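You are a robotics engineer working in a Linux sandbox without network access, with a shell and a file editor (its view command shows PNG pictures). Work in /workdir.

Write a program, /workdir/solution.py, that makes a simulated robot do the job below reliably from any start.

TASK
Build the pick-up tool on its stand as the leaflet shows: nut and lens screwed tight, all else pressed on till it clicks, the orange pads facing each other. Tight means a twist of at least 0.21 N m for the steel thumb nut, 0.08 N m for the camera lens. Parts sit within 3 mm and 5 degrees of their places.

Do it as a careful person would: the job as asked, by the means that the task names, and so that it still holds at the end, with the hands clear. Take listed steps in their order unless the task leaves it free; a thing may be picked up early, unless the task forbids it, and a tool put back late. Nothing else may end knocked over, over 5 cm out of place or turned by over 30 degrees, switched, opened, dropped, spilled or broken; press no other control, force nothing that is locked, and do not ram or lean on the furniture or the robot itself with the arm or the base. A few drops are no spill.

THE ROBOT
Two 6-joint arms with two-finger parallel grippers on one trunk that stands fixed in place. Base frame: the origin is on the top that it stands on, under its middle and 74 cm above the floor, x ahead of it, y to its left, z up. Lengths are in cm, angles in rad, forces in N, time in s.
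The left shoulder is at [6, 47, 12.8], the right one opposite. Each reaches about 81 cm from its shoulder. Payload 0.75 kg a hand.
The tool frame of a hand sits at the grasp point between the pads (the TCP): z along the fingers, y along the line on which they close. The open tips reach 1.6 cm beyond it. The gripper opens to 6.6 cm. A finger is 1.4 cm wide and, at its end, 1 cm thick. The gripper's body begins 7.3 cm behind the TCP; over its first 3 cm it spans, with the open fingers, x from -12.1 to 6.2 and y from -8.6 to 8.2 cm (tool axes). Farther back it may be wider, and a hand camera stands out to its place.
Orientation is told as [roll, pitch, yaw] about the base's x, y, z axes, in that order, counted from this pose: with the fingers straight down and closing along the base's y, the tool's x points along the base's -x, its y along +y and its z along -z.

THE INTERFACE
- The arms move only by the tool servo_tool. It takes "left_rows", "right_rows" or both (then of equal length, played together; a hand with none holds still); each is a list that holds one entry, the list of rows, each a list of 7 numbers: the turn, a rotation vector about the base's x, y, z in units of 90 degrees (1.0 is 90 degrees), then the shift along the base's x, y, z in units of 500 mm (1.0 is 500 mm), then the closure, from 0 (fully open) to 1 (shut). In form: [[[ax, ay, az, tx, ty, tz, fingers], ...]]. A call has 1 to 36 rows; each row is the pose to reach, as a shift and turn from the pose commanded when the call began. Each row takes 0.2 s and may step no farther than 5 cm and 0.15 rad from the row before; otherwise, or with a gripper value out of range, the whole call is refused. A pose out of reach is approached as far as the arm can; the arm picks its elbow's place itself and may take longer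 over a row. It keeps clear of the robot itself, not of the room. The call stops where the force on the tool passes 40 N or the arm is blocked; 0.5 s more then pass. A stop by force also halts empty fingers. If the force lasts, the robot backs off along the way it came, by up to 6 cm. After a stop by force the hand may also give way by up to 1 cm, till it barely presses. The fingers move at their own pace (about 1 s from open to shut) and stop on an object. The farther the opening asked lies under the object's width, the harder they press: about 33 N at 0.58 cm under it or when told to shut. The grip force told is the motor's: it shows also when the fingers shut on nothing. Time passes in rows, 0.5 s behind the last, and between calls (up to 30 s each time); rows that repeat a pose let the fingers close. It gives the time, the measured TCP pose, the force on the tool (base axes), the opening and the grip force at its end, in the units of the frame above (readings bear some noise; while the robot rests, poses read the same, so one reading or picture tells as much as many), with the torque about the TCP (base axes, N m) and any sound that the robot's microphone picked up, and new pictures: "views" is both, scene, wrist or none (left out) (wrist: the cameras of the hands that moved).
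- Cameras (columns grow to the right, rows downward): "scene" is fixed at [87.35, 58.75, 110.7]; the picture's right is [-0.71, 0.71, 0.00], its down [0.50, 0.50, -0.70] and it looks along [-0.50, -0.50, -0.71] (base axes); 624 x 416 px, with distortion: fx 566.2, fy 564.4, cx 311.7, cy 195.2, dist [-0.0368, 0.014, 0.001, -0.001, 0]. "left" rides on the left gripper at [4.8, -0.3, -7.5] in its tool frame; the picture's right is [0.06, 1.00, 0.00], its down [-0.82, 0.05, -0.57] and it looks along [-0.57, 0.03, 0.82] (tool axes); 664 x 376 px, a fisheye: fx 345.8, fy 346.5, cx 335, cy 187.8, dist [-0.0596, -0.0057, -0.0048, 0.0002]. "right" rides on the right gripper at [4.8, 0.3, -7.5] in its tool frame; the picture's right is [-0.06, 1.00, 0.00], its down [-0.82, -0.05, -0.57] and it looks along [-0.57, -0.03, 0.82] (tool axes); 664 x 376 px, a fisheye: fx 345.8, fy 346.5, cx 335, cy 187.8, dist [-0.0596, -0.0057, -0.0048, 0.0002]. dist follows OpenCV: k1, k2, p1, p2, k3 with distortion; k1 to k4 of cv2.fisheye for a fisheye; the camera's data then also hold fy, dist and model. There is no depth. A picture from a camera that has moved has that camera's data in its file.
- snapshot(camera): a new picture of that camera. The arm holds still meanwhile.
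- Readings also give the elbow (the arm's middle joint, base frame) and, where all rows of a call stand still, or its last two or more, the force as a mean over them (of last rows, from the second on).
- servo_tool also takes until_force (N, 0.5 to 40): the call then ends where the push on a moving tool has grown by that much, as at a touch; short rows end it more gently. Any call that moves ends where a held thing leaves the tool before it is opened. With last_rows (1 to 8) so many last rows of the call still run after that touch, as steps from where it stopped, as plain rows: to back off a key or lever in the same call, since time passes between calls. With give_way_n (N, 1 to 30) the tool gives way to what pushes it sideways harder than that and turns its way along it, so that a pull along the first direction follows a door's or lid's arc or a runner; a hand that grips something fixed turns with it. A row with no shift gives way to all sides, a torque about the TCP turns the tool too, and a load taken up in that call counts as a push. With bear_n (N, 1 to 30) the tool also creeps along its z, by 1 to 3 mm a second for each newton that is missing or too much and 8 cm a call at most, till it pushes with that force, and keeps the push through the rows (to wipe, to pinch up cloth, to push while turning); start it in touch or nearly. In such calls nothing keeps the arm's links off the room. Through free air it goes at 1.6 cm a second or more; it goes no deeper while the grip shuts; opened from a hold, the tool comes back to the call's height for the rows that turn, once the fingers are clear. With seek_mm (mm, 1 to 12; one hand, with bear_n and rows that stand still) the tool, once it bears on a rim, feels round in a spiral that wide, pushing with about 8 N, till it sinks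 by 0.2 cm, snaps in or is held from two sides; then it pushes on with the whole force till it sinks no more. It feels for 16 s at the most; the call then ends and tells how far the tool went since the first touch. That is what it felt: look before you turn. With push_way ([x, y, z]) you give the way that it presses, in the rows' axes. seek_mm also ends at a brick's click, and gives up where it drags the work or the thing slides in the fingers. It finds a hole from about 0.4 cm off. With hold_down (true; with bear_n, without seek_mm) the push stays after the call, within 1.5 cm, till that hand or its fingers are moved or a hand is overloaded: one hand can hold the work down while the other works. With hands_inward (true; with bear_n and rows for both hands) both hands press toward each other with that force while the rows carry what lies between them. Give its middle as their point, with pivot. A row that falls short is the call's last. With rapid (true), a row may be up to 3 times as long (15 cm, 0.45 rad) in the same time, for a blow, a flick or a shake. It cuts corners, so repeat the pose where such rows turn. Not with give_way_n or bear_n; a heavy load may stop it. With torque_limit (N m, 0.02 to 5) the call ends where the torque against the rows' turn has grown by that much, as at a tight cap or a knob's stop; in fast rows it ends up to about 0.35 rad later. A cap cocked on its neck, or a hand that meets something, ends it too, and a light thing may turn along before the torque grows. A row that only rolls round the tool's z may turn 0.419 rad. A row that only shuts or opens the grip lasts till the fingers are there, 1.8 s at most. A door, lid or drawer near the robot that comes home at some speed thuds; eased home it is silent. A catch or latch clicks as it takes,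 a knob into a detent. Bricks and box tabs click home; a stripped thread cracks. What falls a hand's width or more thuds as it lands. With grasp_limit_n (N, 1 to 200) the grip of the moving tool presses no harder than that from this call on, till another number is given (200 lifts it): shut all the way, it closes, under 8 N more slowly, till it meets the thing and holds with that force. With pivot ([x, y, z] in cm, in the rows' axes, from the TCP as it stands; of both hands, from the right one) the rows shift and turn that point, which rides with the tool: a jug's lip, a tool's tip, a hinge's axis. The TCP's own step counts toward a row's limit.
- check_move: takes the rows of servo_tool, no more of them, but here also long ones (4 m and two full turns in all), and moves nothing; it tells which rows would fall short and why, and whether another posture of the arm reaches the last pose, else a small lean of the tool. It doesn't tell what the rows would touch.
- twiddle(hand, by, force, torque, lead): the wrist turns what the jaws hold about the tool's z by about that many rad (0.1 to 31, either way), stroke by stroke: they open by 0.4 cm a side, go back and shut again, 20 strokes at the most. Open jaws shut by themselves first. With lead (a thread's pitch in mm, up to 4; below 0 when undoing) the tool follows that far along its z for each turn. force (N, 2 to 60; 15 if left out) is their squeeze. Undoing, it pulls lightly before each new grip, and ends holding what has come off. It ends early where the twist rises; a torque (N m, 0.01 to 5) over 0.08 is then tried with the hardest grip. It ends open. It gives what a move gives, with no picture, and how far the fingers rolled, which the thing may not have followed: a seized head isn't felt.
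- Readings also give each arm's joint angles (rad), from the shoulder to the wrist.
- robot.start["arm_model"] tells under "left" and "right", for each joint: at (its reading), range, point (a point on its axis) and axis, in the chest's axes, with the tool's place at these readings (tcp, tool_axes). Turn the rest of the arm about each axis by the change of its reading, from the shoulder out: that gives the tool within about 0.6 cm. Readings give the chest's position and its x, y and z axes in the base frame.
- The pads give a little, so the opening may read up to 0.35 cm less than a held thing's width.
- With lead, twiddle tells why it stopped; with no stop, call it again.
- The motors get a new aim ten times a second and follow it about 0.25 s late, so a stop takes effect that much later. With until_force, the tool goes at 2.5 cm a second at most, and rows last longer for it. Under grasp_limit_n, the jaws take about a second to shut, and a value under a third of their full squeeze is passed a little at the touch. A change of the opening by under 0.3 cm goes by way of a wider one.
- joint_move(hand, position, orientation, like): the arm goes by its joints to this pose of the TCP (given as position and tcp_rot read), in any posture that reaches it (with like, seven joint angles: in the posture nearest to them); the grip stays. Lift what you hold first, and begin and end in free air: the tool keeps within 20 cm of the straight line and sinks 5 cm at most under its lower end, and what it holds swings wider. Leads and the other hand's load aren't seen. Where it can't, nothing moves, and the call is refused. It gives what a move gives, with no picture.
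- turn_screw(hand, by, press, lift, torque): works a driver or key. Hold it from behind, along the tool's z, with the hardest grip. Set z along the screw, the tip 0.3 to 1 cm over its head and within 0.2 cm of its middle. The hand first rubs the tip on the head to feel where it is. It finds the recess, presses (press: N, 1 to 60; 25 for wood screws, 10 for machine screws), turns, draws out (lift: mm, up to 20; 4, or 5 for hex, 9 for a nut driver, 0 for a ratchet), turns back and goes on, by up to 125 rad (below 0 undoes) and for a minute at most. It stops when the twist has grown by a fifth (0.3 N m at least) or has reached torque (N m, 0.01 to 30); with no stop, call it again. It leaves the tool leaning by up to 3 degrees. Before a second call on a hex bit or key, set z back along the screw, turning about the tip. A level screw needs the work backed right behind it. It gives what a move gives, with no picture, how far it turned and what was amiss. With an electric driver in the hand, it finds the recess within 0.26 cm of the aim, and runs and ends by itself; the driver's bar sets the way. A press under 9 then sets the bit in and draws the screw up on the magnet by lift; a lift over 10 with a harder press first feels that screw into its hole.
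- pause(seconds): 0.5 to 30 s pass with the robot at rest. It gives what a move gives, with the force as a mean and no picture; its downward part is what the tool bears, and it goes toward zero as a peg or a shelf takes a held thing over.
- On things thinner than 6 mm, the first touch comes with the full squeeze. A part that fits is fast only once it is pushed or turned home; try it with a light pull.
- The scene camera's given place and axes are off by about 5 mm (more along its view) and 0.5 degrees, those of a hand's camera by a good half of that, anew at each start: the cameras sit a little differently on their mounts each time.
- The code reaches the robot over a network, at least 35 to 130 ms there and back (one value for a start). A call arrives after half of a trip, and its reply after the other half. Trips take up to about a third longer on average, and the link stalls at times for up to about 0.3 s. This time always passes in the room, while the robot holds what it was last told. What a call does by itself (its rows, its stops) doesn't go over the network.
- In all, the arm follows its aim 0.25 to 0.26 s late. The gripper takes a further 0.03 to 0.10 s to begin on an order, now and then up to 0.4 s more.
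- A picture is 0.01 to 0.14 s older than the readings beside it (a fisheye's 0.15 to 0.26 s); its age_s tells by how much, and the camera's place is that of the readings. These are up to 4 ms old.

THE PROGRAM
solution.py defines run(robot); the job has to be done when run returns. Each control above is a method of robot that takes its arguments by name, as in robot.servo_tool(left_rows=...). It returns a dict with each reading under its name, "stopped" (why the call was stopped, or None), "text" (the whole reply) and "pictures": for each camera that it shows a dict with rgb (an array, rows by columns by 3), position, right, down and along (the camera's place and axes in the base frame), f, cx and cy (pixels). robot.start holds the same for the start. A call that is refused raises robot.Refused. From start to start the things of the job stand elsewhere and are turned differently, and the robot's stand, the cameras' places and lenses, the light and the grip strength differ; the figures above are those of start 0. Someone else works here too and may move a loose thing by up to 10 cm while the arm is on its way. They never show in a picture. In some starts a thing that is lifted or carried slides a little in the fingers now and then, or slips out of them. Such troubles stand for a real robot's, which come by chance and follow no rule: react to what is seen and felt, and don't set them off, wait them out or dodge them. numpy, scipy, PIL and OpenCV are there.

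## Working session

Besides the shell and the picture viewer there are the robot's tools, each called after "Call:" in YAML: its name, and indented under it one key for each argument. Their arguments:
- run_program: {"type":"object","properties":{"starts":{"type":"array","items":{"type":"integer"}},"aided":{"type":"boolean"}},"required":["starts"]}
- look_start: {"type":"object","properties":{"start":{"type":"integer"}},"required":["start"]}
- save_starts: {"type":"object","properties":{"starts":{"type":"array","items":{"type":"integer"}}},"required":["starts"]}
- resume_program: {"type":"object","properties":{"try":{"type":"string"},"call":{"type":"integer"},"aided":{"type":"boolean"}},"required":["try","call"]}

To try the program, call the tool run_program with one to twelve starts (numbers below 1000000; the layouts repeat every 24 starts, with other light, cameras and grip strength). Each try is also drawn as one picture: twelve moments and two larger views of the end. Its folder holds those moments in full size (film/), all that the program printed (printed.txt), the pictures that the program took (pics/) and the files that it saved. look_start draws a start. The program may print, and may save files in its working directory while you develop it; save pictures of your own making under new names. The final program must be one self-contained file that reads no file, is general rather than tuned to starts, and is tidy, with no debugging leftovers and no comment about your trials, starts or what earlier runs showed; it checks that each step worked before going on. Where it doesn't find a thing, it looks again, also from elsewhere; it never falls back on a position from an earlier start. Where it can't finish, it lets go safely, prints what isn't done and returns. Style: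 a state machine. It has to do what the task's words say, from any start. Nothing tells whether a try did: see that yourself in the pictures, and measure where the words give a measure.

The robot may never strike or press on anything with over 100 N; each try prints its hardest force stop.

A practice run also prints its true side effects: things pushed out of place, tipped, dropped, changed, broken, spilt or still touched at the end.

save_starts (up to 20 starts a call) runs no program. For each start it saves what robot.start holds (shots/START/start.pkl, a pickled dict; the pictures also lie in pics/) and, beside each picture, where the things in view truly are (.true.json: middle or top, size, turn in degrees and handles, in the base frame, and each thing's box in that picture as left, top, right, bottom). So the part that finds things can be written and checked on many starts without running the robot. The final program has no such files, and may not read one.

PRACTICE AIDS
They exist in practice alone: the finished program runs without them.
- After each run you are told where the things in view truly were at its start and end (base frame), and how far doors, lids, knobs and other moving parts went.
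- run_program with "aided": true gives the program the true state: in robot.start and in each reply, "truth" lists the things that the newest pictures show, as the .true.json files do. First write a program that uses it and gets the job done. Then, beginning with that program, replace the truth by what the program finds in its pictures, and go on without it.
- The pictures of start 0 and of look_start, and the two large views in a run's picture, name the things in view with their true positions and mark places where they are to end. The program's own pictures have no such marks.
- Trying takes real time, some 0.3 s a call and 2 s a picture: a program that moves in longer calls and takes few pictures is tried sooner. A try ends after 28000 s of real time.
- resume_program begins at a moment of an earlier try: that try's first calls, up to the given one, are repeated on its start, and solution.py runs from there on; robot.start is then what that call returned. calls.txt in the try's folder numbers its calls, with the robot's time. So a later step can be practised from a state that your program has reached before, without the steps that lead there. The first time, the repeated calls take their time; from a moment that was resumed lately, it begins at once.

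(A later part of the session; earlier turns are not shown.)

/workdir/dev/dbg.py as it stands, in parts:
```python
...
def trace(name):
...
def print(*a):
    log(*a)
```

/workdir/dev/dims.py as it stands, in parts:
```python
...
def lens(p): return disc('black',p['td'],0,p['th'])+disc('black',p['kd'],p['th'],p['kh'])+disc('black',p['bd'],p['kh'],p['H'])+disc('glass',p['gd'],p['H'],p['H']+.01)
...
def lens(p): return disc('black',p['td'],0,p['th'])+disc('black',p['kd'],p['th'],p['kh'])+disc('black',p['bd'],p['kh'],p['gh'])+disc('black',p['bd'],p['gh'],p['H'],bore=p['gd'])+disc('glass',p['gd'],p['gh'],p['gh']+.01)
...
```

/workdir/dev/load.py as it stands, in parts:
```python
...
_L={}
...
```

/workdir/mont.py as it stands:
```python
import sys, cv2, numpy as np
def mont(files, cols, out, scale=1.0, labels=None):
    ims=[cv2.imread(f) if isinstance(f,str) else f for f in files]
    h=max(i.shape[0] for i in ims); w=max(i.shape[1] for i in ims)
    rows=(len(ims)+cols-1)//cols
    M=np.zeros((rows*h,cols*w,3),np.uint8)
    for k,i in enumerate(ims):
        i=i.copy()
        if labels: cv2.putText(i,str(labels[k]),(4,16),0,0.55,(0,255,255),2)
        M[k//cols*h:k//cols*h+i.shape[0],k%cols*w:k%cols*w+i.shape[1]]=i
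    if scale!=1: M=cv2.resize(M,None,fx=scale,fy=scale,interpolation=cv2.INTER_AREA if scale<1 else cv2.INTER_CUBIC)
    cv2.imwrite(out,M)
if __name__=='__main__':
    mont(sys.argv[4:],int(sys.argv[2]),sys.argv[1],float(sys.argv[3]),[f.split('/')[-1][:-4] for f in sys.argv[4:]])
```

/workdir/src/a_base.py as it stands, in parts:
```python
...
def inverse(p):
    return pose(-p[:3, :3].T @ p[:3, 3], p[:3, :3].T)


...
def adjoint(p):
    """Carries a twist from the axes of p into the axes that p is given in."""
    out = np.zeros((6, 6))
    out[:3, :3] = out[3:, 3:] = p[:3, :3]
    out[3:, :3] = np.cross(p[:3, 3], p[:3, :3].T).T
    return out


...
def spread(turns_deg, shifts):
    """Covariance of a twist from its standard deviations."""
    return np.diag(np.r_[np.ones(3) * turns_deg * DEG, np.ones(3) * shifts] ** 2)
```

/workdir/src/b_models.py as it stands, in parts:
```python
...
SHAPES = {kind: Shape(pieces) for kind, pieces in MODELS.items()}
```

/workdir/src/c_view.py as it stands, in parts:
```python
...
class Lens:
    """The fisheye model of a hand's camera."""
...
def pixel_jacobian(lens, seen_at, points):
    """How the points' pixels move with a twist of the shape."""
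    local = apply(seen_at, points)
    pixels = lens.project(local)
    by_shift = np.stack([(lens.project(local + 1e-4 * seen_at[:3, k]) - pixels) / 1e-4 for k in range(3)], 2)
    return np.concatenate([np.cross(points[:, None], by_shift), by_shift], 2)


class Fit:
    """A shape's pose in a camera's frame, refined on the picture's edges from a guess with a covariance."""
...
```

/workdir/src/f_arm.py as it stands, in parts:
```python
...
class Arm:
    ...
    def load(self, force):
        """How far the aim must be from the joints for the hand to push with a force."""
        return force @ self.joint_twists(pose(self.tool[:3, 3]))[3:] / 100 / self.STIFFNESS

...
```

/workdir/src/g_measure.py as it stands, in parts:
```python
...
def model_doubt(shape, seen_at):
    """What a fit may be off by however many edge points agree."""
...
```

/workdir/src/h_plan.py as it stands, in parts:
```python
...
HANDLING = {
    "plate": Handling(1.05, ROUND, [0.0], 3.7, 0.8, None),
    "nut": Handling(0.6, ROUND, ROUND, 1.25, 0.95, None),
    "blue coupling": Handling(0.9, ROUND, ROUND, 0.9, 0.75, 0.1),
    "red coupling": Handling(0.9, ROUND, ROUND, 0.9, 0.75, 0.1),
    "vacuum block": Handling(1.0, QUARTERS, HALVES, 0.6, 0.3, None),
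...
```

```bash
cd /workdir; cat dev/load.py; echo ------; cat dev/wrap.py; echo -----; cat dev/dbg.py; echo ----; cat dev/quiet.py; df -h /workdir | tail -1
```

```text
import sys,glob,pickle,json,time
sys.path.insert(0,'/workdir'); sys.path.insert(0,'/workdir/dev')
from mont import mont
ORDER=[l.strip() for l in open('/workdir/src/ORDER') if l.strip()]
for _f in ORDER: exec(compile(open('/workdir/src/'+_f).read(),'/workdir/src/'+_f,'exec'))
np.set_printoptions(precision=2,suppress=True,linewidth=170)
def read_pose(r,h): return pose(r[h+'_position'],Rotation.from_euler('xyz',r[h+'_tcp_rot']).as_matrix()@DOWN)
def cam_pose(p):
    u,_,v=np.linalg.svd(np.array([p['right'],p['down'],p['along']],float).T); return pose(p['position'],u@v)
def nominal_mount(h):
    s=1 if h=='right' else -1
    u,_,v=np.linalg.svd(np.array([[-.06*s,.998,0],[-.817,-.049*s,-.575],[-.574,-.034*s,.818]]).T); return pose((4.75,.29*s,-7.55),u@v)
_L={}
def mkview(r,h):
    p=r['pictures'][h]; k=(p['f'],p['cx'])
    if k not in _L: _L[k]=Lens(p)
    v=View(p,_L[k],nominal_mount(h),r[h+'_gripper_width']); v.read=read_pose(r,h); v.cam=v.read@nominal_mount(h); v.h=h; v.r=r; v.rgb=p['rgb']; return v
def old_views(runs=('005_start2','006_start2')):
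    out={}
    for run in runs:
        for i,e in enumerate(pickle.load(open(f'/workdir/runs/{run}/log.pkl','rb'))):
            for h in ['left','right']:
                if h in e['r'].get('pictures',{}): out[f'{run[:3]}.{i}{h[0]}']=mkview(e['r'],h)
    return out
def draw(v,items,size=None,zoom=2,centre=None,on_table=False):
    """items: (shape, seen_at[, colour]); size: crop around first item"""
    pts=[(Outline(v,it[0],it[1]).pixels,it[2] if len(it)>2 else (0,0,255)) for it in items]
    im=np.ascontiguousarray(v.rgb[...,::-1]); o=np.zeros(2); wh=np.array([664,376])*zoom
    if size:
        P=pts[0][0] if len(pts[0][0]) else np.array([[330.,180]]); c=(P.min(0)+P.max(0))/2; wh=np.array(size if np.ndim(size) else (size,size)); zoom=min(wh/(P.max(0)-P.min(0)+24)); o=c-wh/2/zoom
    im=cv2.warpAffine(im,np.array([[1/zoom,0,o[0]],[0,1/zoom,o[1]]]),tuple(int(k) for k in wh),flags=cv2.INTER_CUBIC|cv2.WARP_INVERSE_MAP)
    for P,c in pts:
        for u in (P-o)*zoom: cv2.circle(im,(int(u[0]*16),int(u[1]*16)),16,c,-1,cv2.LINE_AA,4)
    return np.ascontiguousarray(im[::-1,::-1])
def rectify(v,seen_at,z,xr,yr,res=0.02):
    xs,ys=np.meshgrid(np.arange(xr[0],xr[1],res),np.arange(yr[1],yr[0],-res))
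    uv=v.lens.project(apply(seen_at,np.dstack([xs,ys,0*xs+z]))).astype(np.float32)
    im=cv2.remap(np.ascontiguousarray(v.rgb[...,::-1]),uv,None,cv2.INTER_CUBIC)
    for x in range(int(xr[0]),int(xr[1])+1):
        for y in range(int(yr[0]),int(yr[1])+1):
            cv2.drawMarker(im,(int(round((x-xr[0])/res)),int(round((yr[1]-y)/res))),(0,0,255) if x%5==0 and y%5==0 else (0,200,0),cv2.MARKER_CROSS,7)
    return im
SH={'left':np.array([6,47,12.8]),'right':np.array([6,-47,12.8])}
def calls(run):
    f=open(glob.glob(f'/workdir/runs/{run}'+('' if 'start' in run else '*')+'/calls.pkl')[0],'rb'); out=[]
    while True:
        try: out.append(pickle.load(f))
        except Exception: return out
        ps=out[-1][3].get('pictures') or {}
        for h in ps:
            if isinstance(ps[h]['rgb'],str): ps[h]=LazyPic(ps[h]); ps[h].dir=f.name.rsplit('/',1)[0]
class LazyPic(dict):
    def __getitem__(s,k):
        v=dict.__getitem__(s,k)
        return np.ascontiguousarray(cv2.imread(s.dir+'/'+v)[...,::-1]) if k=='rgb' else v
def notes(r): return ' | '.join(l for l in r['text'].split('\n') if not l.startswith(('t:','left_','right_','chest','left joints allow','right joints allow')))
exec(open('/workdir/dev/wrap.py').read())
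np.set_printoptions(precision=2,suppress=True,linewidth=170)
class Fake:
    def __init__(s,start): s.start=start
def truth_of(start):
    th={}
    for c in ['scene','left','right']:
        for t in json.load(open(f'/workdir/shots/{start%24}/pics/000_{c}.true.json'))['things']: th[(t['name'],tuple(t['centre']))]=t
    return [t for t in th.values() if t['name'] in KIND]
def replay(run):
    """yields (n, arm, view) for each snapshot, keeping the arms' readings up to date"""
    C=calls(run); B=Belief(); arms={h:Arm(Fake(C[0][3]),h,B) for h in SH}
    def gen():
        for n,name,kw,r in C[1:]:
            if 'left_position' in r:
                for a in arms.values(): a.take(r)
            if name=='snapshot' and kw['camera'] in arms:
                a=arms[kw['camera']]; p=r['pictures'][a.side]; v=View(p,a.lens,a.mount,a.opening); v.rgb=p['rgb']; v.h=a.side; yield n,a,v
    return B,arms,gen()
def job_of(run,n=None):
    import types
    m=types.ModuleType('<run_path>'); m.__dict__.update(globals()); sys.modules['<run_path>']=m
    fs=sorted(glob.glob(f'/workdir/runs/{run}'+('' if 'start' in run else '*')+'/state*.pkl'),key=lambda f:int(f.split('state')[-1][:-4]))
    f=[f for f in fs if n is None or int(f.split('state')[-1][:-4])<=n] or fs[:1]
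    j=pickle.load(open(f[-1],'rb'))
    for t in j.cell.things+j.cell.fixtures: t.shape=SHAPES[t.kind]; t.merit=getattr(t,'merit',SURE)
    return j
def shot_of(W,C,n):
    _,name,kw,r=C[n]; a=W.arms[kw['camera']=='right']; last=[c[3] for c in C[:n] if 'left_position' in c[3]][-1]; a.take(last)
    v=View(r['pictures'][a.side],a.lens,a.mount,a.opening); v.rgb=r['pictures'][a.side]['rgb']; return Shot(a,a.q,v)
------
import pickle, time, sys, traceback
np.set_printoptions(precision=2,suppress=True,linewidth=170)
class Logged:
    def __init__(s,robot,n=0):
        s.Refused=robot.Refused; s._r=robot; s.start=robot.start; s.n=n; s.f=open('calls.pkl','wb'); s.truth={}; s.last=robot.start; s._rec('start',{},robot.start); s.t0=time.time()
    def _rec(s,name,kw,r):
        import os; os.makedirs('snaps',exist_ok=True); q=dict(r); q['pictures']={}
        for h,p in (r.get('pictures') or {}).items():
            cv2.imwrite(f'snaps/{s.n}_{h}.png',np.ascontiguousarray(p['rgb'][...,::-1]),[cv2.IMWRITE_PNG_COMPRESSION,1]); q['pictures'][h]={**p,'rgb':f'snaps/{s.n}_{h}.png'}
        pickle.dump((s.n,name,kw,q),s.f); s.f.flush()
        if r.get('truth') and r.get('pictures'): s.truth=r['truth']
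    def __getattr__(s,name):
        def call(**kw):
            s.n+=1
            r=getattr(s._r,name)(**kw); s._rec(name,kw,r)
            if 'left_position' in r: s.last=r
            return r
        return call
def notes(r): return ' | '.join(l for l in r['text'].split('\n') if not l.startswith(('t:','left_','right_','chest','left joints allow','right joints allow')))
KIND={'adapter plate':'plate','steel thumb nut':'nut','red air coupling':'red coupling','blue air coupling':'blue coupling','black camera':'camera','camera lens':'lens','ring light':'ring light','white diffuser':'diffuser','gripper body':'gripper body','vacuum block':'vacuum block','gripper finger':'finger','suction cup':'cup','finger rest':'rest'}
def true_pose(t):
    return flat(t['centre'][0],t['centre'][1],t['foot_top_z'][0],t['yaw']*DEG)@flat(-0.15*(t['name']=='gripper finger'),0)
def truth_list(tr):
    if isinstance(tr,dict): tr=tr.get('things') or [t for v in tr.values() if isinstance(v,list) for t in v]
    return [t for t in tr if t['name'] in KIND]
def register():
    import types
    m=types.ModuleType('<run_path>'); m.__dict__.update(globals()); sys.modules['<run_path>']=m
def load_state(run,n):
    import glob
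    register(); return pickle.load(open(glob.glob(f'/workdir/runs/{run}*/state{n}.pkl')[0],'rb'))
-----
import os,glob,functools
cv2.setNumThreads(1)
R=None; _print=print
def log(*a): _print(f'[{R.n} {R.last["t"]:.0f}s]',*a,flush=True)
def hy(T): return f"{yaw_of(T@pose((0,0,0),DOWN))/DEG:.0f}/{np.degrees(np.arcsin(np.clip(T[2,0],-1,1))):.0f}"
def desc(p): return f"{p.part.kind} {p.part.at[:2,3].round()} {p.arm.side[0]} c{p.cost:.1f} w{p.width:.2f} {hy(p.part.at@p.grip)}>{hy(p.seat.at()@p.grip)}"+('' if p.seat.base else f' MOVE to {p.seat.place[:3,3]} up{p.seat.place[2,2]:.1f}')
def rel(seat,at):
    d=inverse(seat.at())@at; return np.r_[d[:3,3]*10,np.degrees([np.arctan2(d[0,2],d[2,2]),np.arctan2(d[1,2],d[2,2]),yaw_of(d)])].round(1)
def hook(cls,name):
    def deco(after):
        f=getattr(cls,name)
        @functools.wraps(f)
        def g(s,*a,**k):
            r=f(s,*a,**k); after(r,s,*a,**k); return r
        setattr(cls,name,g)
    return deco
_obs=World.observe
def observe(s,a,loose=()):
    was=a.held.at if a.held else None
    r=_obs(s,a,loose)
    log(' see',' '.join(f'{t.kind[:4]}:{t.support*100:.0f}' for t in s.things if t.support), f'SLID {(a.held.at-was)[:3,3]*10} {twist_between(was,a.held.at)[:3]/DEG}' if a.held and np.linalg.norm((a.held.at-was)[:3,3])>.15 else '')
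    return r
World.observe=observe
@hook(World,'merit')
def _(r,s,shot,t): log(' merit',t.kind,round(r,2))
@hook(World,'prune')
def _(r,s): log('SURVEY missing',s.missing())
def gs(r): return ' '.join(f"{k[:4]}{m:.2f}({at[0,3]:.0f},{at[1,3]:.0f},{at[2,3]:.1f},t{tilt_of(at)/DEG:.0f})" for m,k,at in sorted(r,key=lambda g:-g[0])[:6])
_distinct=distinct
def distinct(g,least):
    r=_distinct(g,least)
    if least!=SURE and g: log(' hints' if least==0 else f' inspected>{least:.2f}',gs(r if least==0 else list({(x[1],round(tilt_of(x[2]))):x for x in sorted(g,key=lambda x:x[0])}.values())))
    return r
TR=[]
_miss=Arm.miss
def trace(name):
    f=getattr(Arm,name)
    def g(s,*a,**k):
        goal=a[0]; tr=[]; ramp=s.ramp
        def ramp2(*aa,**kk):
            r=ramp(*aa,**kk); tr.append(-_miss(s,goal)*10); return r
        tr.append(-_miss(s,goal)*10); s.ramp=ramp2; sn=s.snaps
        try: r=f(s,*a,**k)
        finally: del s.ramp
        s.last_sink=tr[-1]
        if name=='press' or s.held or not r or len(a)>1:
            log(f' {name}',r if name=='sink' else a[1],'SNAP' if s.snaps>sn else '',' '.join('%.1f/%.0f'%(t[2],np.hypot(*t[:2])*10) for t in tr),'xy',tr[-1][:2].round(1))
        return r
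    setattr(Arm,name,g)
for _n in ('sink','press'): trace(_n)
@hook(Cell,'insert')
def _(r,s,a,seat): log(' inserted',r,rel(seat,a.tool@a.held.at),'grip',a.reply[a.side+'_grasp_force'])
@hook(Cell,'stroke')
def _(r,s,a,angle,rows,sq,tw): log(f' stroke {r[0]:.2f}/{angle:.2f} {r[1]} sq{sq} tw{tw} at',a.last_sink.round(1))
@hook(Cell,'stroke_range')
def _(r,s,a,part): log(' range',np.round(r,2),'at',round(a.q[5],2))
@hook(Arm,'reset_aim')
def _(r,s): log(' reset_aim')
@hook(Cell,'sits')
def _(r,s,a,part,seat,h,least): s.last_sit=rel(seat,part.at)
@hook(Job,'check')
def _(r,s):
    p=s.plan; tr=[t for t in truth_list(R.truth or []) if KIND[t['name']]==p.part.kind]
    t=min(tr,key=lambda t:np.hypot(*(p.part.at[:2,3]-t['centre'][:2])),default=None)
    log('CHECK',p.part.kind,r.name,f'sup{p.part.support:.2f}',s.cell.last_sit,'' if t is None else f"true {t['centre'][:2]} z{t['foot_top_z'][0]} yaw{t['yaw']} tilt{t['tilt']}")
_reseat=Cell.reseat
def reseat(s,p,q):
    log('RESEAT',q,desc(p).split(' MOVE')[0]); r=_reseat(s,p,q); log(' reseated',r); return r
Cell.reseat=reseat
_choose=Job.choose
def choose(s):
    register(); r=s.cell.robot
    for o in s.cell.arms+[s.cell]: o.robot=None
    pickle.dump(s,open(f'state{R.nread}.pkl','wb'))
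    for o in s.cell.arms+[s.cell]: o.robot=r
    n=R.nread; t0=time.time(); st=_choose(s); log(f'== state{n} real {time.time()-R.t0:.0f}s',desc(s.plan) if st is State.PICK else st.name,f'({time.time()-t0:.0f}s)'); return st
Job.choose=choose
def run(robot):
    global R
    R=Logged(robot); R.nread=0; rec=R._rec
    def _rec(name,kw,r):
        rec(name,kw,r)
        if 'left_position' in r:
            R.nread=R.n; R.last=r
            if r.get('heard') or r['stopped'] or 'out of reach' in r['text']: log('  !',r.get('heard') or '',(r['stopped'] or notes(r)[:160]*(not r.get('heard'))).replace('; the commanded pose is now the measured one',''))
    R._rec=_rec
    if robot.start['t']>0:
        run_,n=open('/workdir/dev/resume.txt').read().split(); job=load_state(run_,int(n)); c=job.cell; R.n=R.nread=int(n)
        for o in c.arms+[c]: o.robot=R
        for t in c.things+c.fixtures: t.shape=SHAPES[t.kind]
        for a in c.arms: a.take(robot.start)
        for a in c.arms:
            if np.abs(a.aim-a.q).max()>.045: a.sag=np.array([0,-.02,.005,0,-.015,0]); a.lead=np.zeros(6); a.reset_aim(); a.hold(2); a.free=True
        job.run(State.CHOOSE)
    else: Job(R).run()
    log('END real',round(time.time()-R.t0))
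def print(*a):
    log(*a)
----
_out=open('log.txt','w')
def log(*a):
    s=' '.join(map(str,(f'[{R.n} {R.last["t"]:.0f}s]',*a))); _out.write(s+'\n'); _out.flush()
    if str(a[0]).startswith(('Trouble','Not','No ','The ','END')): _print(s)
/dev/vda        252G   19G   63G  24% /
```

```bash
cd /workdir; cat > dev/y1.py <<'E'
exec(open('/workdir/dev/load.py').read())
D=pickle.load(open('v/held.pkl','rb'))
from collections import Counter
print(Counter(d['kind'] for d in D))
F=[d for d in D if d['kind']=='finger']
for d in F:
    at=d['at']; print(d['run'],d['n'],d['h'][0],'w%.2f'%d['opening'],'pos',at[:3,3].round(2),'zax',at[:3,2].round(2),'xax',at[:3,0].round(1),'tilt',d['tilt'])
E
python3 dev/y1.py | awk 'NR==1 || NR%3==0' | head -60
```

```text
Counter({'cup': 133, 'plate': 118, 'finger': 99, 'lens': 69, 'nut': 68, 'vacuum block': 46, 'blue coupling': 45, 'gripper body': 45, 'ring light': 45, 'red coupling': 44, 'camera': 44, 'diffuser': 32})
045_start72 177 r w1.31 pos [-0.48  0.45  3.79] zax [-0.   -0.04 -1.  ] xax [ 1. -0. -0.] tilt 2
045_start72 852 r w1.42 pos [ 0.48 -0.02  3.83] zax [-0.18  0.02 -0.98] xax [ 1.   0.  -0.2] tilt 2
045_start73 634 r w1.38 pos [-0.42 -0.1   3.65] zax [ 0.15 -0.01 -0.99] xax [ 1.  -0.   0.2] tilt 3
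045_start73 679 r w1.38 pos [ 0.05 -0.17  2.83] zax [ 0.02  0.02 -1.  ] xax [-1.  0. -0.] tilt 2
045_start75 714 r w1.27 pos [ 0.09 -0.15  3.65] zax [ 0.01  0.01 -1.  ] xax [-0.  1.  0.] tilt 1
045_start75 832 r w1.38 pos [ 0.27 -0.06  3.58] zax [-0.01  0.01 -1.  ] xax [ 1.  0. -0.] tilt 1
045_start77 881 r w1.39 pos [1.28 0.04 3.64] zax [-0.43  0.02 -0.9 ] xax [ 0.9 -0.  -0.4] tilt 2
045_start77 915 r w1.39 pos [-0.55 -0.01  3.42] zax [ 0.14 -0.01 -0.99] xax [-1.   0.  -0.1] tilt 4
045_start78 686 r w1.37 pos [ 1.67 -0.04  3.2 ] zax [-0.59  0.01 -0.81] xax [-0.8 -0.   0.6] tilt 1
045_start79 723 r w1.38 pos [-0.29  0.07  3.61] zax [ 0.14 -0.01 -0.99] xax [1.  0.  0.1] tilt 4
045_start82 882 l w1.37 pos [2.   0.02 3.18] zax [-0.61 -0.01 -0.8 ] xax [-0.8 -0.   0.6] tilt 2
045_start82 903 l w1.37 pos [ 1.53 -0.11  2.28] zax [-0.74 -0.   -0.68] xax [-0.7 -0.   0.7] tilt 2
045_start82 924 l w1.36 pos [ 1.34 -0.31  1.94] zax [-0.78  0.06 -0.63] xax [-0.6 -0.   0.8] tilt 4
045_start82 975 r w1.39 pos [1.38 0.17 3.2 ] zax [-0.59  0.01 -0.81] xax [-0.8 -0.   0.6] tilt 1
045_start83 649 l w1.36 pos [ 0.07 -0.06  3.78] zax [-0.06  0.02 -1.  ] xax [ 1.   0.  -0.1] tilt 4
047_start84 695 r w1.38 pos [0.06 0.06 3.71] zax [ 0.02 -0.03 -1.  ] xax [-1. -0. -0.] tilt 2
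047_start84 730 r w1.39 pos [ 0.16 -0.01  3.66] zax [-0.06 -0.01 -1.  ] xax [ 1.  -0.  -0.1] tilt 3
047_start85 827 l w1.42 pos [ 0.02 -0.03  3.5 ] zax [-0.    0.01 -1.  ] xax [-1. -0. -0.] tilt 0
047_start86 659 r w1.38 pos [ 1.03 -0.03  3.37] zax [-0.4  -0.01 -0.92] xax [-0.9  0.   0.4] tilt 0
047_start86 693 r w1.36 pos [0.88 0.   3.52] zax [-0.27 -0.01 -0.96] xax [ 1.  -0.  -0.3] tilt 4
047_start87 786 r w1.26 pos [0.7  0.07 3.65] zax [-0.21  0.06 -0.98] xax [ 0.  -1.  -0.1] tilt 3
047_start88 648 r w1.36 pos [-0.08 -0.03  3.58] zax [-0.  0. -1.] xax [-1. -0.  0.] tilt 1
047_start88 684 r w1.39 pos [ 0.2  -0.    3.71] zax [-0.1 -0.  -1. ] xax [ 1.   0.  -0.1] tilt 6
047_start91 1290 r w1.26 pos [ 0.15 -0.25  3.81] zax [-0.01  0.04 -1.  ] xax [-0.  1.  0.] tilt 3
047_start92 689 r w1.37 pos [ 0.16 -0.01  3.6 ] zax [ 0.    0.01 -1.  ] xax [1. 0. 0.] tilt 1
047_start93 666 l w1.37 pos [0.18 0.04 3.76] zax [-0.05 -0.   -1.  ] xax [-1. -0.  0.] tilt 3
047_start93 717 r w1.41 pos [-0.17  0.04  2.75] zax [ 0.  0. -1.] xax [-1. -0. -0.] tilt 10
047_start93 737 r w1.39 pos [0.1  0.11 2.35] zax [-0.12 -0.   -0.99] xax [-1.  -0.   0.1] tilt 2
047_start93 757 r w1.39 pos [-0.    0.12  2.42] zax [-0.07 -0.01 -1.  ] xax [-1.   0.   0.1] tilt 5
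047_start93 928 r w1.39 pos [0.07 0.02 3.74] zax [-0.03  0.01 -1.  ] xax [-1. -0.  0.] tilt 2
047_start94 719 r w1.38 pos [ 0.24 -0.04  3.87] zax [-0.08 -0.01 -1.  ] xax [ 1.  -0.  -0.1] tilt 3
047_start95 725 r w1.38 pos [ 0.09 -0.02  3.58] zax [-0.02  0.01 -1.  ] xax [-1. -0.  0.] tilt 1
047_start95 761 r w1.38 pos [0.19 0.04 3.7 ] zax [-0.06 -0.02 -1.  ] xax [ 1.   0.  -0.1] tilt 4
```

```bash
cd /workdir; cat > dev/y2.py <<'E'
exec(open('/workdir/dev/load.py').read())
D=pickle.load(open('v/held.pkl','rb'))
def view_of(d,cls=View):
    p=dict(d['pic']); p['rgb']=np.ascontiguousarray(cv2.imread(p['rgb'])[...,::-1]); k=(p['f'],p['cx'])
    if k not in _L: _L[k]=Lens(p)
    v=cls(p,_L[k],d['mount'],d['opening']); v.rgb=p['rgb']; return v
if __name__=='__main__' and len(sys.argv)>1:
    F=[d for d in D if d['kind']==sys.argv[1]]
    sel=[d for d in F if f"{d['run'][-2:]}.{d['n']}" in sys.argv[2:]] or F[::len(F)//12][:12]
    ims=[]
    for d in sel:
        v=view_of(d); im=np.ascontiguousarray(v.rgb[...,::-1]).copy()
        z=4; c=(335,215); w,h=110,130
        im=cv2.resize(im[c[1]-h//2:c[1]+h//2,c[0]-w//2:c[0]+w//2],None,fx=z,fy=z,interpolation=cv2.INTER_CUBIC)
        m=cv2.resize(v.clear[c[1]-h//2:c[1]+h//2,c[0]-w//2:c[0]+w//2],None,fx=z,fy=z,interpolation=cv2.INTER_NEAREST)
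        cs,_=cv2.findContours(m,cv2.RETR_LIST,cv2.CHAIN_APPROX_NONE); cv2.drawContours(im,cs,-1,(255,255,0),1)
        ims.append(im)
    mont(ims,4,'v/m.png',.9,[f"{d['run'][-2:]}.{d['n']} z{d['at'][2,3]:.1f}" for d in sel])
E
python3 dev/y2.py finger 72.177 73.634 73.679 75.714 84.695 85.827 88.648 88.684 93.666 93.717 93.737 82.882
```

```text
(no output)
```

View /workdir/v/m.png

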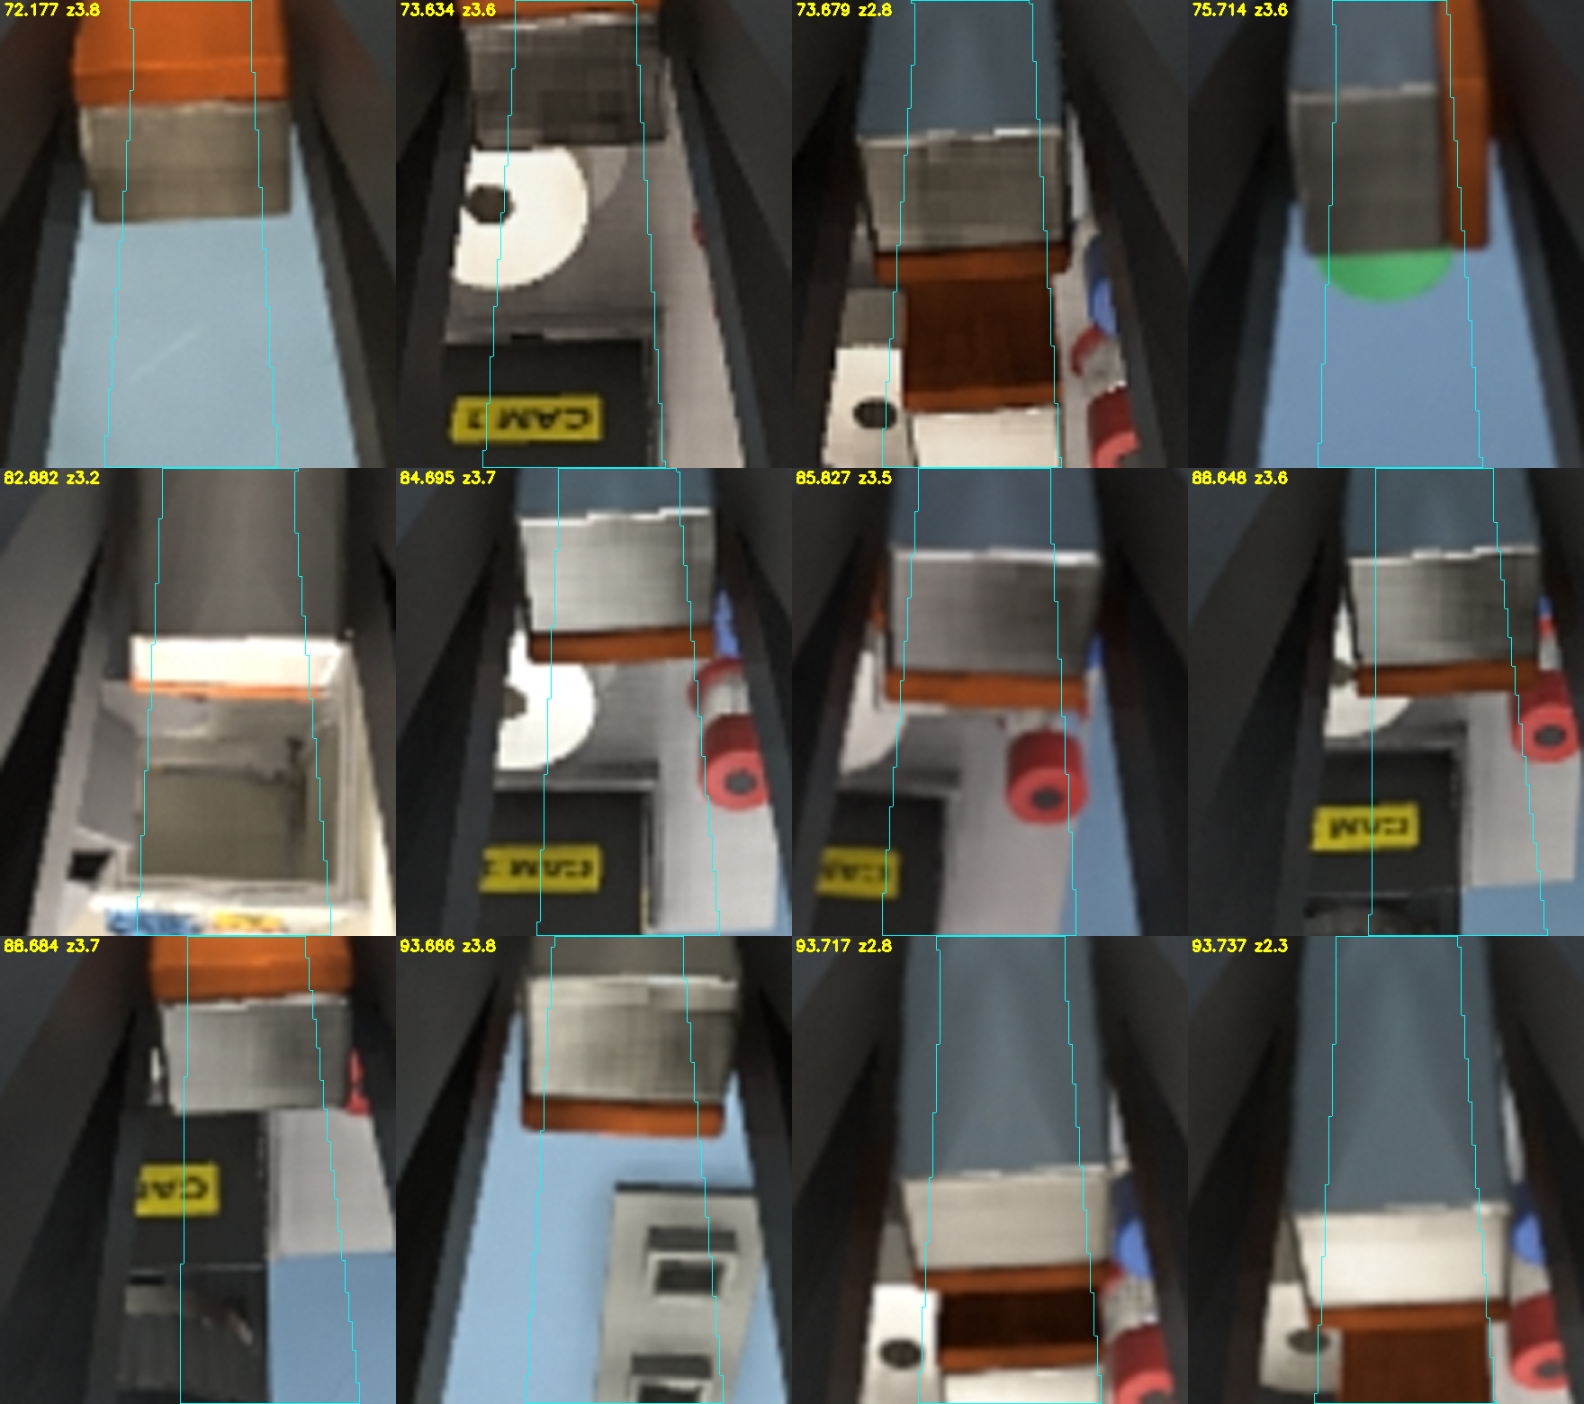

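```bash
cd /workdir; cat > dev/y3.py <<'E'
exec(open('/workdir/dev/y2.py').read().split("if __name__")[0])
cv2.setNumThreads(1)
import copy
def nojaw(v):
    w=copy.copy(v); w.clear=cv2.erode((v.lens.grid_rays[...,2]>np.cos(1.03)).astype(np.uint8),np.ones((7,7),np.uint8),borderValue=0); return w
def fit(v,d,at,sd):
    sh=SHAPES[d['kind']]; guess=inverse(d['mount'])@at; carry=adjoint(inverse(at))
    doubt=carry@sd@carry.T+model_doubt(sh,guess)+spread(.2,.03)
    by=pixel_jacobian(v.lens,guess,np.array([(sh.low+sh.high)/2]))[0]; reach=3*np.sqrt(np.linalg.eigvalsh(by@doubt@by.T)[-1])
    return Fit(v,sh,guess,doubt,min(reach,45)*(reach>4),(),False,None,(d['tool']@at)[2,:3])
if __name__=='__main__':
  for kind in sys.argv[1:] or HANDLING:
    if kind=='plate': continue
    out=[]
    for d in [d for d in D if d['kind']==kind and d['tilt']<8]:
        v=view_of(d); at=d['at'].copy(); 
        row=[]
        for vv in (v,nojaw(v)):
            f=fit(vv,d,at,spread([1.5,4,1.5],[.15,.1,.15]))
            e=(d['mount']@f.seen_at)[:3,3]-at[:3,3]
            c=adjoint(d['mount']@f.seen_at)@getattr(f,'doubt',np.eye(6))@adjoint(d['mount']@f.seen_at).T if 0 else getattr(f,'doubt',np.eye(6))
            row+=[f.support,f.count,*e*10,np.sqrt(np.trace(c[3:,3:]))*10]
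        out.append(row)
    out=np.array(out); print(kind,len(out))
    for k in (0,6): print('   sup',np.percentile(out[:,k],[5,25,50,75]).round(2),'n',np.median(out[:,k+1]).round(),'err med',np.median(out[:,k+2:k+5],0),'mad',1.48*np.median(np.abs(out[:,k+2:k+5]-np.median(out[:,k+2:k+5],0)),0),'sd',np.median(out[:,k+5]).round(2))
E
time python3 dev/y3.py
```

```text
nut 68
   sup [0.59 0.68 0.7  0.74] n 49.0 err med [-0.63 -0.26 -0.14] mad [1.26 1.2  0.64] sd 0.61
   sup [0.6  0.67 0.69 0.71] n 82.0 err med [-0.6  -0.2  -0.11] mad [1.22 1.13 0.7 ] sd 0.47
blue coupling 45
   sup [0.52 0.57 0.62 0.65] n 37.0 err med [ 0.3   0.15 -0.66] mad [0.45 0.61 0.33] sd 0.94
   sup [0.44 0.47 0.5  0.54] n 81.0 err med [ 0.24  0.03 -0.28] mad [0.47 0.69 0.48] sd 0.68
red coupling 44
   sup [0.61 0.67 0.7  0.72] n 36.0 err med [ 0.05  0.09 -0.93] mad [0.58 0.64 0.68] sd 0.98
   sup [0.47 0.51 0.55 0.58] n 74.0 err med [-0.08  0.04 -0.54] mad [0.52 0.68 0.57] sd 0.72
vacuum block 45
   sup [0.43 0.48 0.52 0.55] n 168.0 err med [-1.02 -0.36 -0.03] mad [0.95 1.04 0.59] sd 0.22
   sup [0.46 0.48 0.51 0.53] n 218.0 err med [-0.95 -0.56 -0.14] mad [0.87 1.05 0.6 ] sd 0.21
gripper body 45
   sup [0.4  0.43 0.45 0.48] n 239.0 err med [-0.59 -0.03 -0.73] mad [0.61 0.87 0.47] sd 0.28
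   sup [0.38 0.41 0.43 0.47] n 296.0 err med [-0.67 -0.18 -0.68] mad [0.52 0.98 0.48] sd 0.26
camera 44
   sup [0.4  0.44 0.47 0.5 ] n 237.0 err med [-0.8  -0.13  0.22] mad [0.88 0.86 0.58] sd 0.25
   sup [0.42 0.45 0.48 0.5 ] n 296.0 err med [-0.76 -0.21  0.16] mad [0.85 0.73 0.57] sd 0.23
lens 69
   sup [0.32 0.39 0.41 0.43] n 188.0 err med [ 0.16 -0.07 -0.28] mad [0.71 0.64 0.91] sd 0.28
   sup [0.3  0.38 0.4  0.43] n 260.0 err med [ 0.26 -0.12 -0.43] mad [0.71 0.66 0.96] sd 0.23
cup 119
   sup [0.51 0.61 0.66 0.76] n 29.0 err med [-1.12  0.05  0.86] mad [0.78 0.51 0.68] sd 0.81
   sup [0.48 0.55 0.59 0.69] n 53.0 err med [-1.26  0.06  1.24] mad [0.72 0.51 0.58] sd 0.66
finger 94
   sup [0.43 0.58 0.7  0.77] n 40.0 err med [ 0.17 -0.08  0.26] mad [1.18 0.6  0.52] sd 0.85
   sup [0.55 0.63 0.68 0.74] n 84.0 err med [-0.04 -0.06  0.55] mad [1.03 0.71 0.54] sd 0.56
ring light 45
   sup [0.33 0.53 0.54 0.55] n 367.0 err med [-0.3   0.04 -0.72] mad [0.63 0.6  0.78] sd 0.15
   sup [0.34 0.51 0.52 0.53] n 396.0 err med [-0.34  0.03 -0.63] mad [0.82 0.61 0.84] sd 0.14
diffuser 32
   sup [0.66 0.71 0.74 0.75] n 195.0 err med [ 0.08  0.15 -1.9 ] mad [0.88 0.44 0.73] sd 0.2
   sup [0.65 0.69 0.71 0.73] n 216.0 err med [-0.03  0.15 -1.73] mad [0.84 0.45 0.73] sd 0.18
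real	0m54.443s
user	0m52.039s
sys	0m1.279s
```

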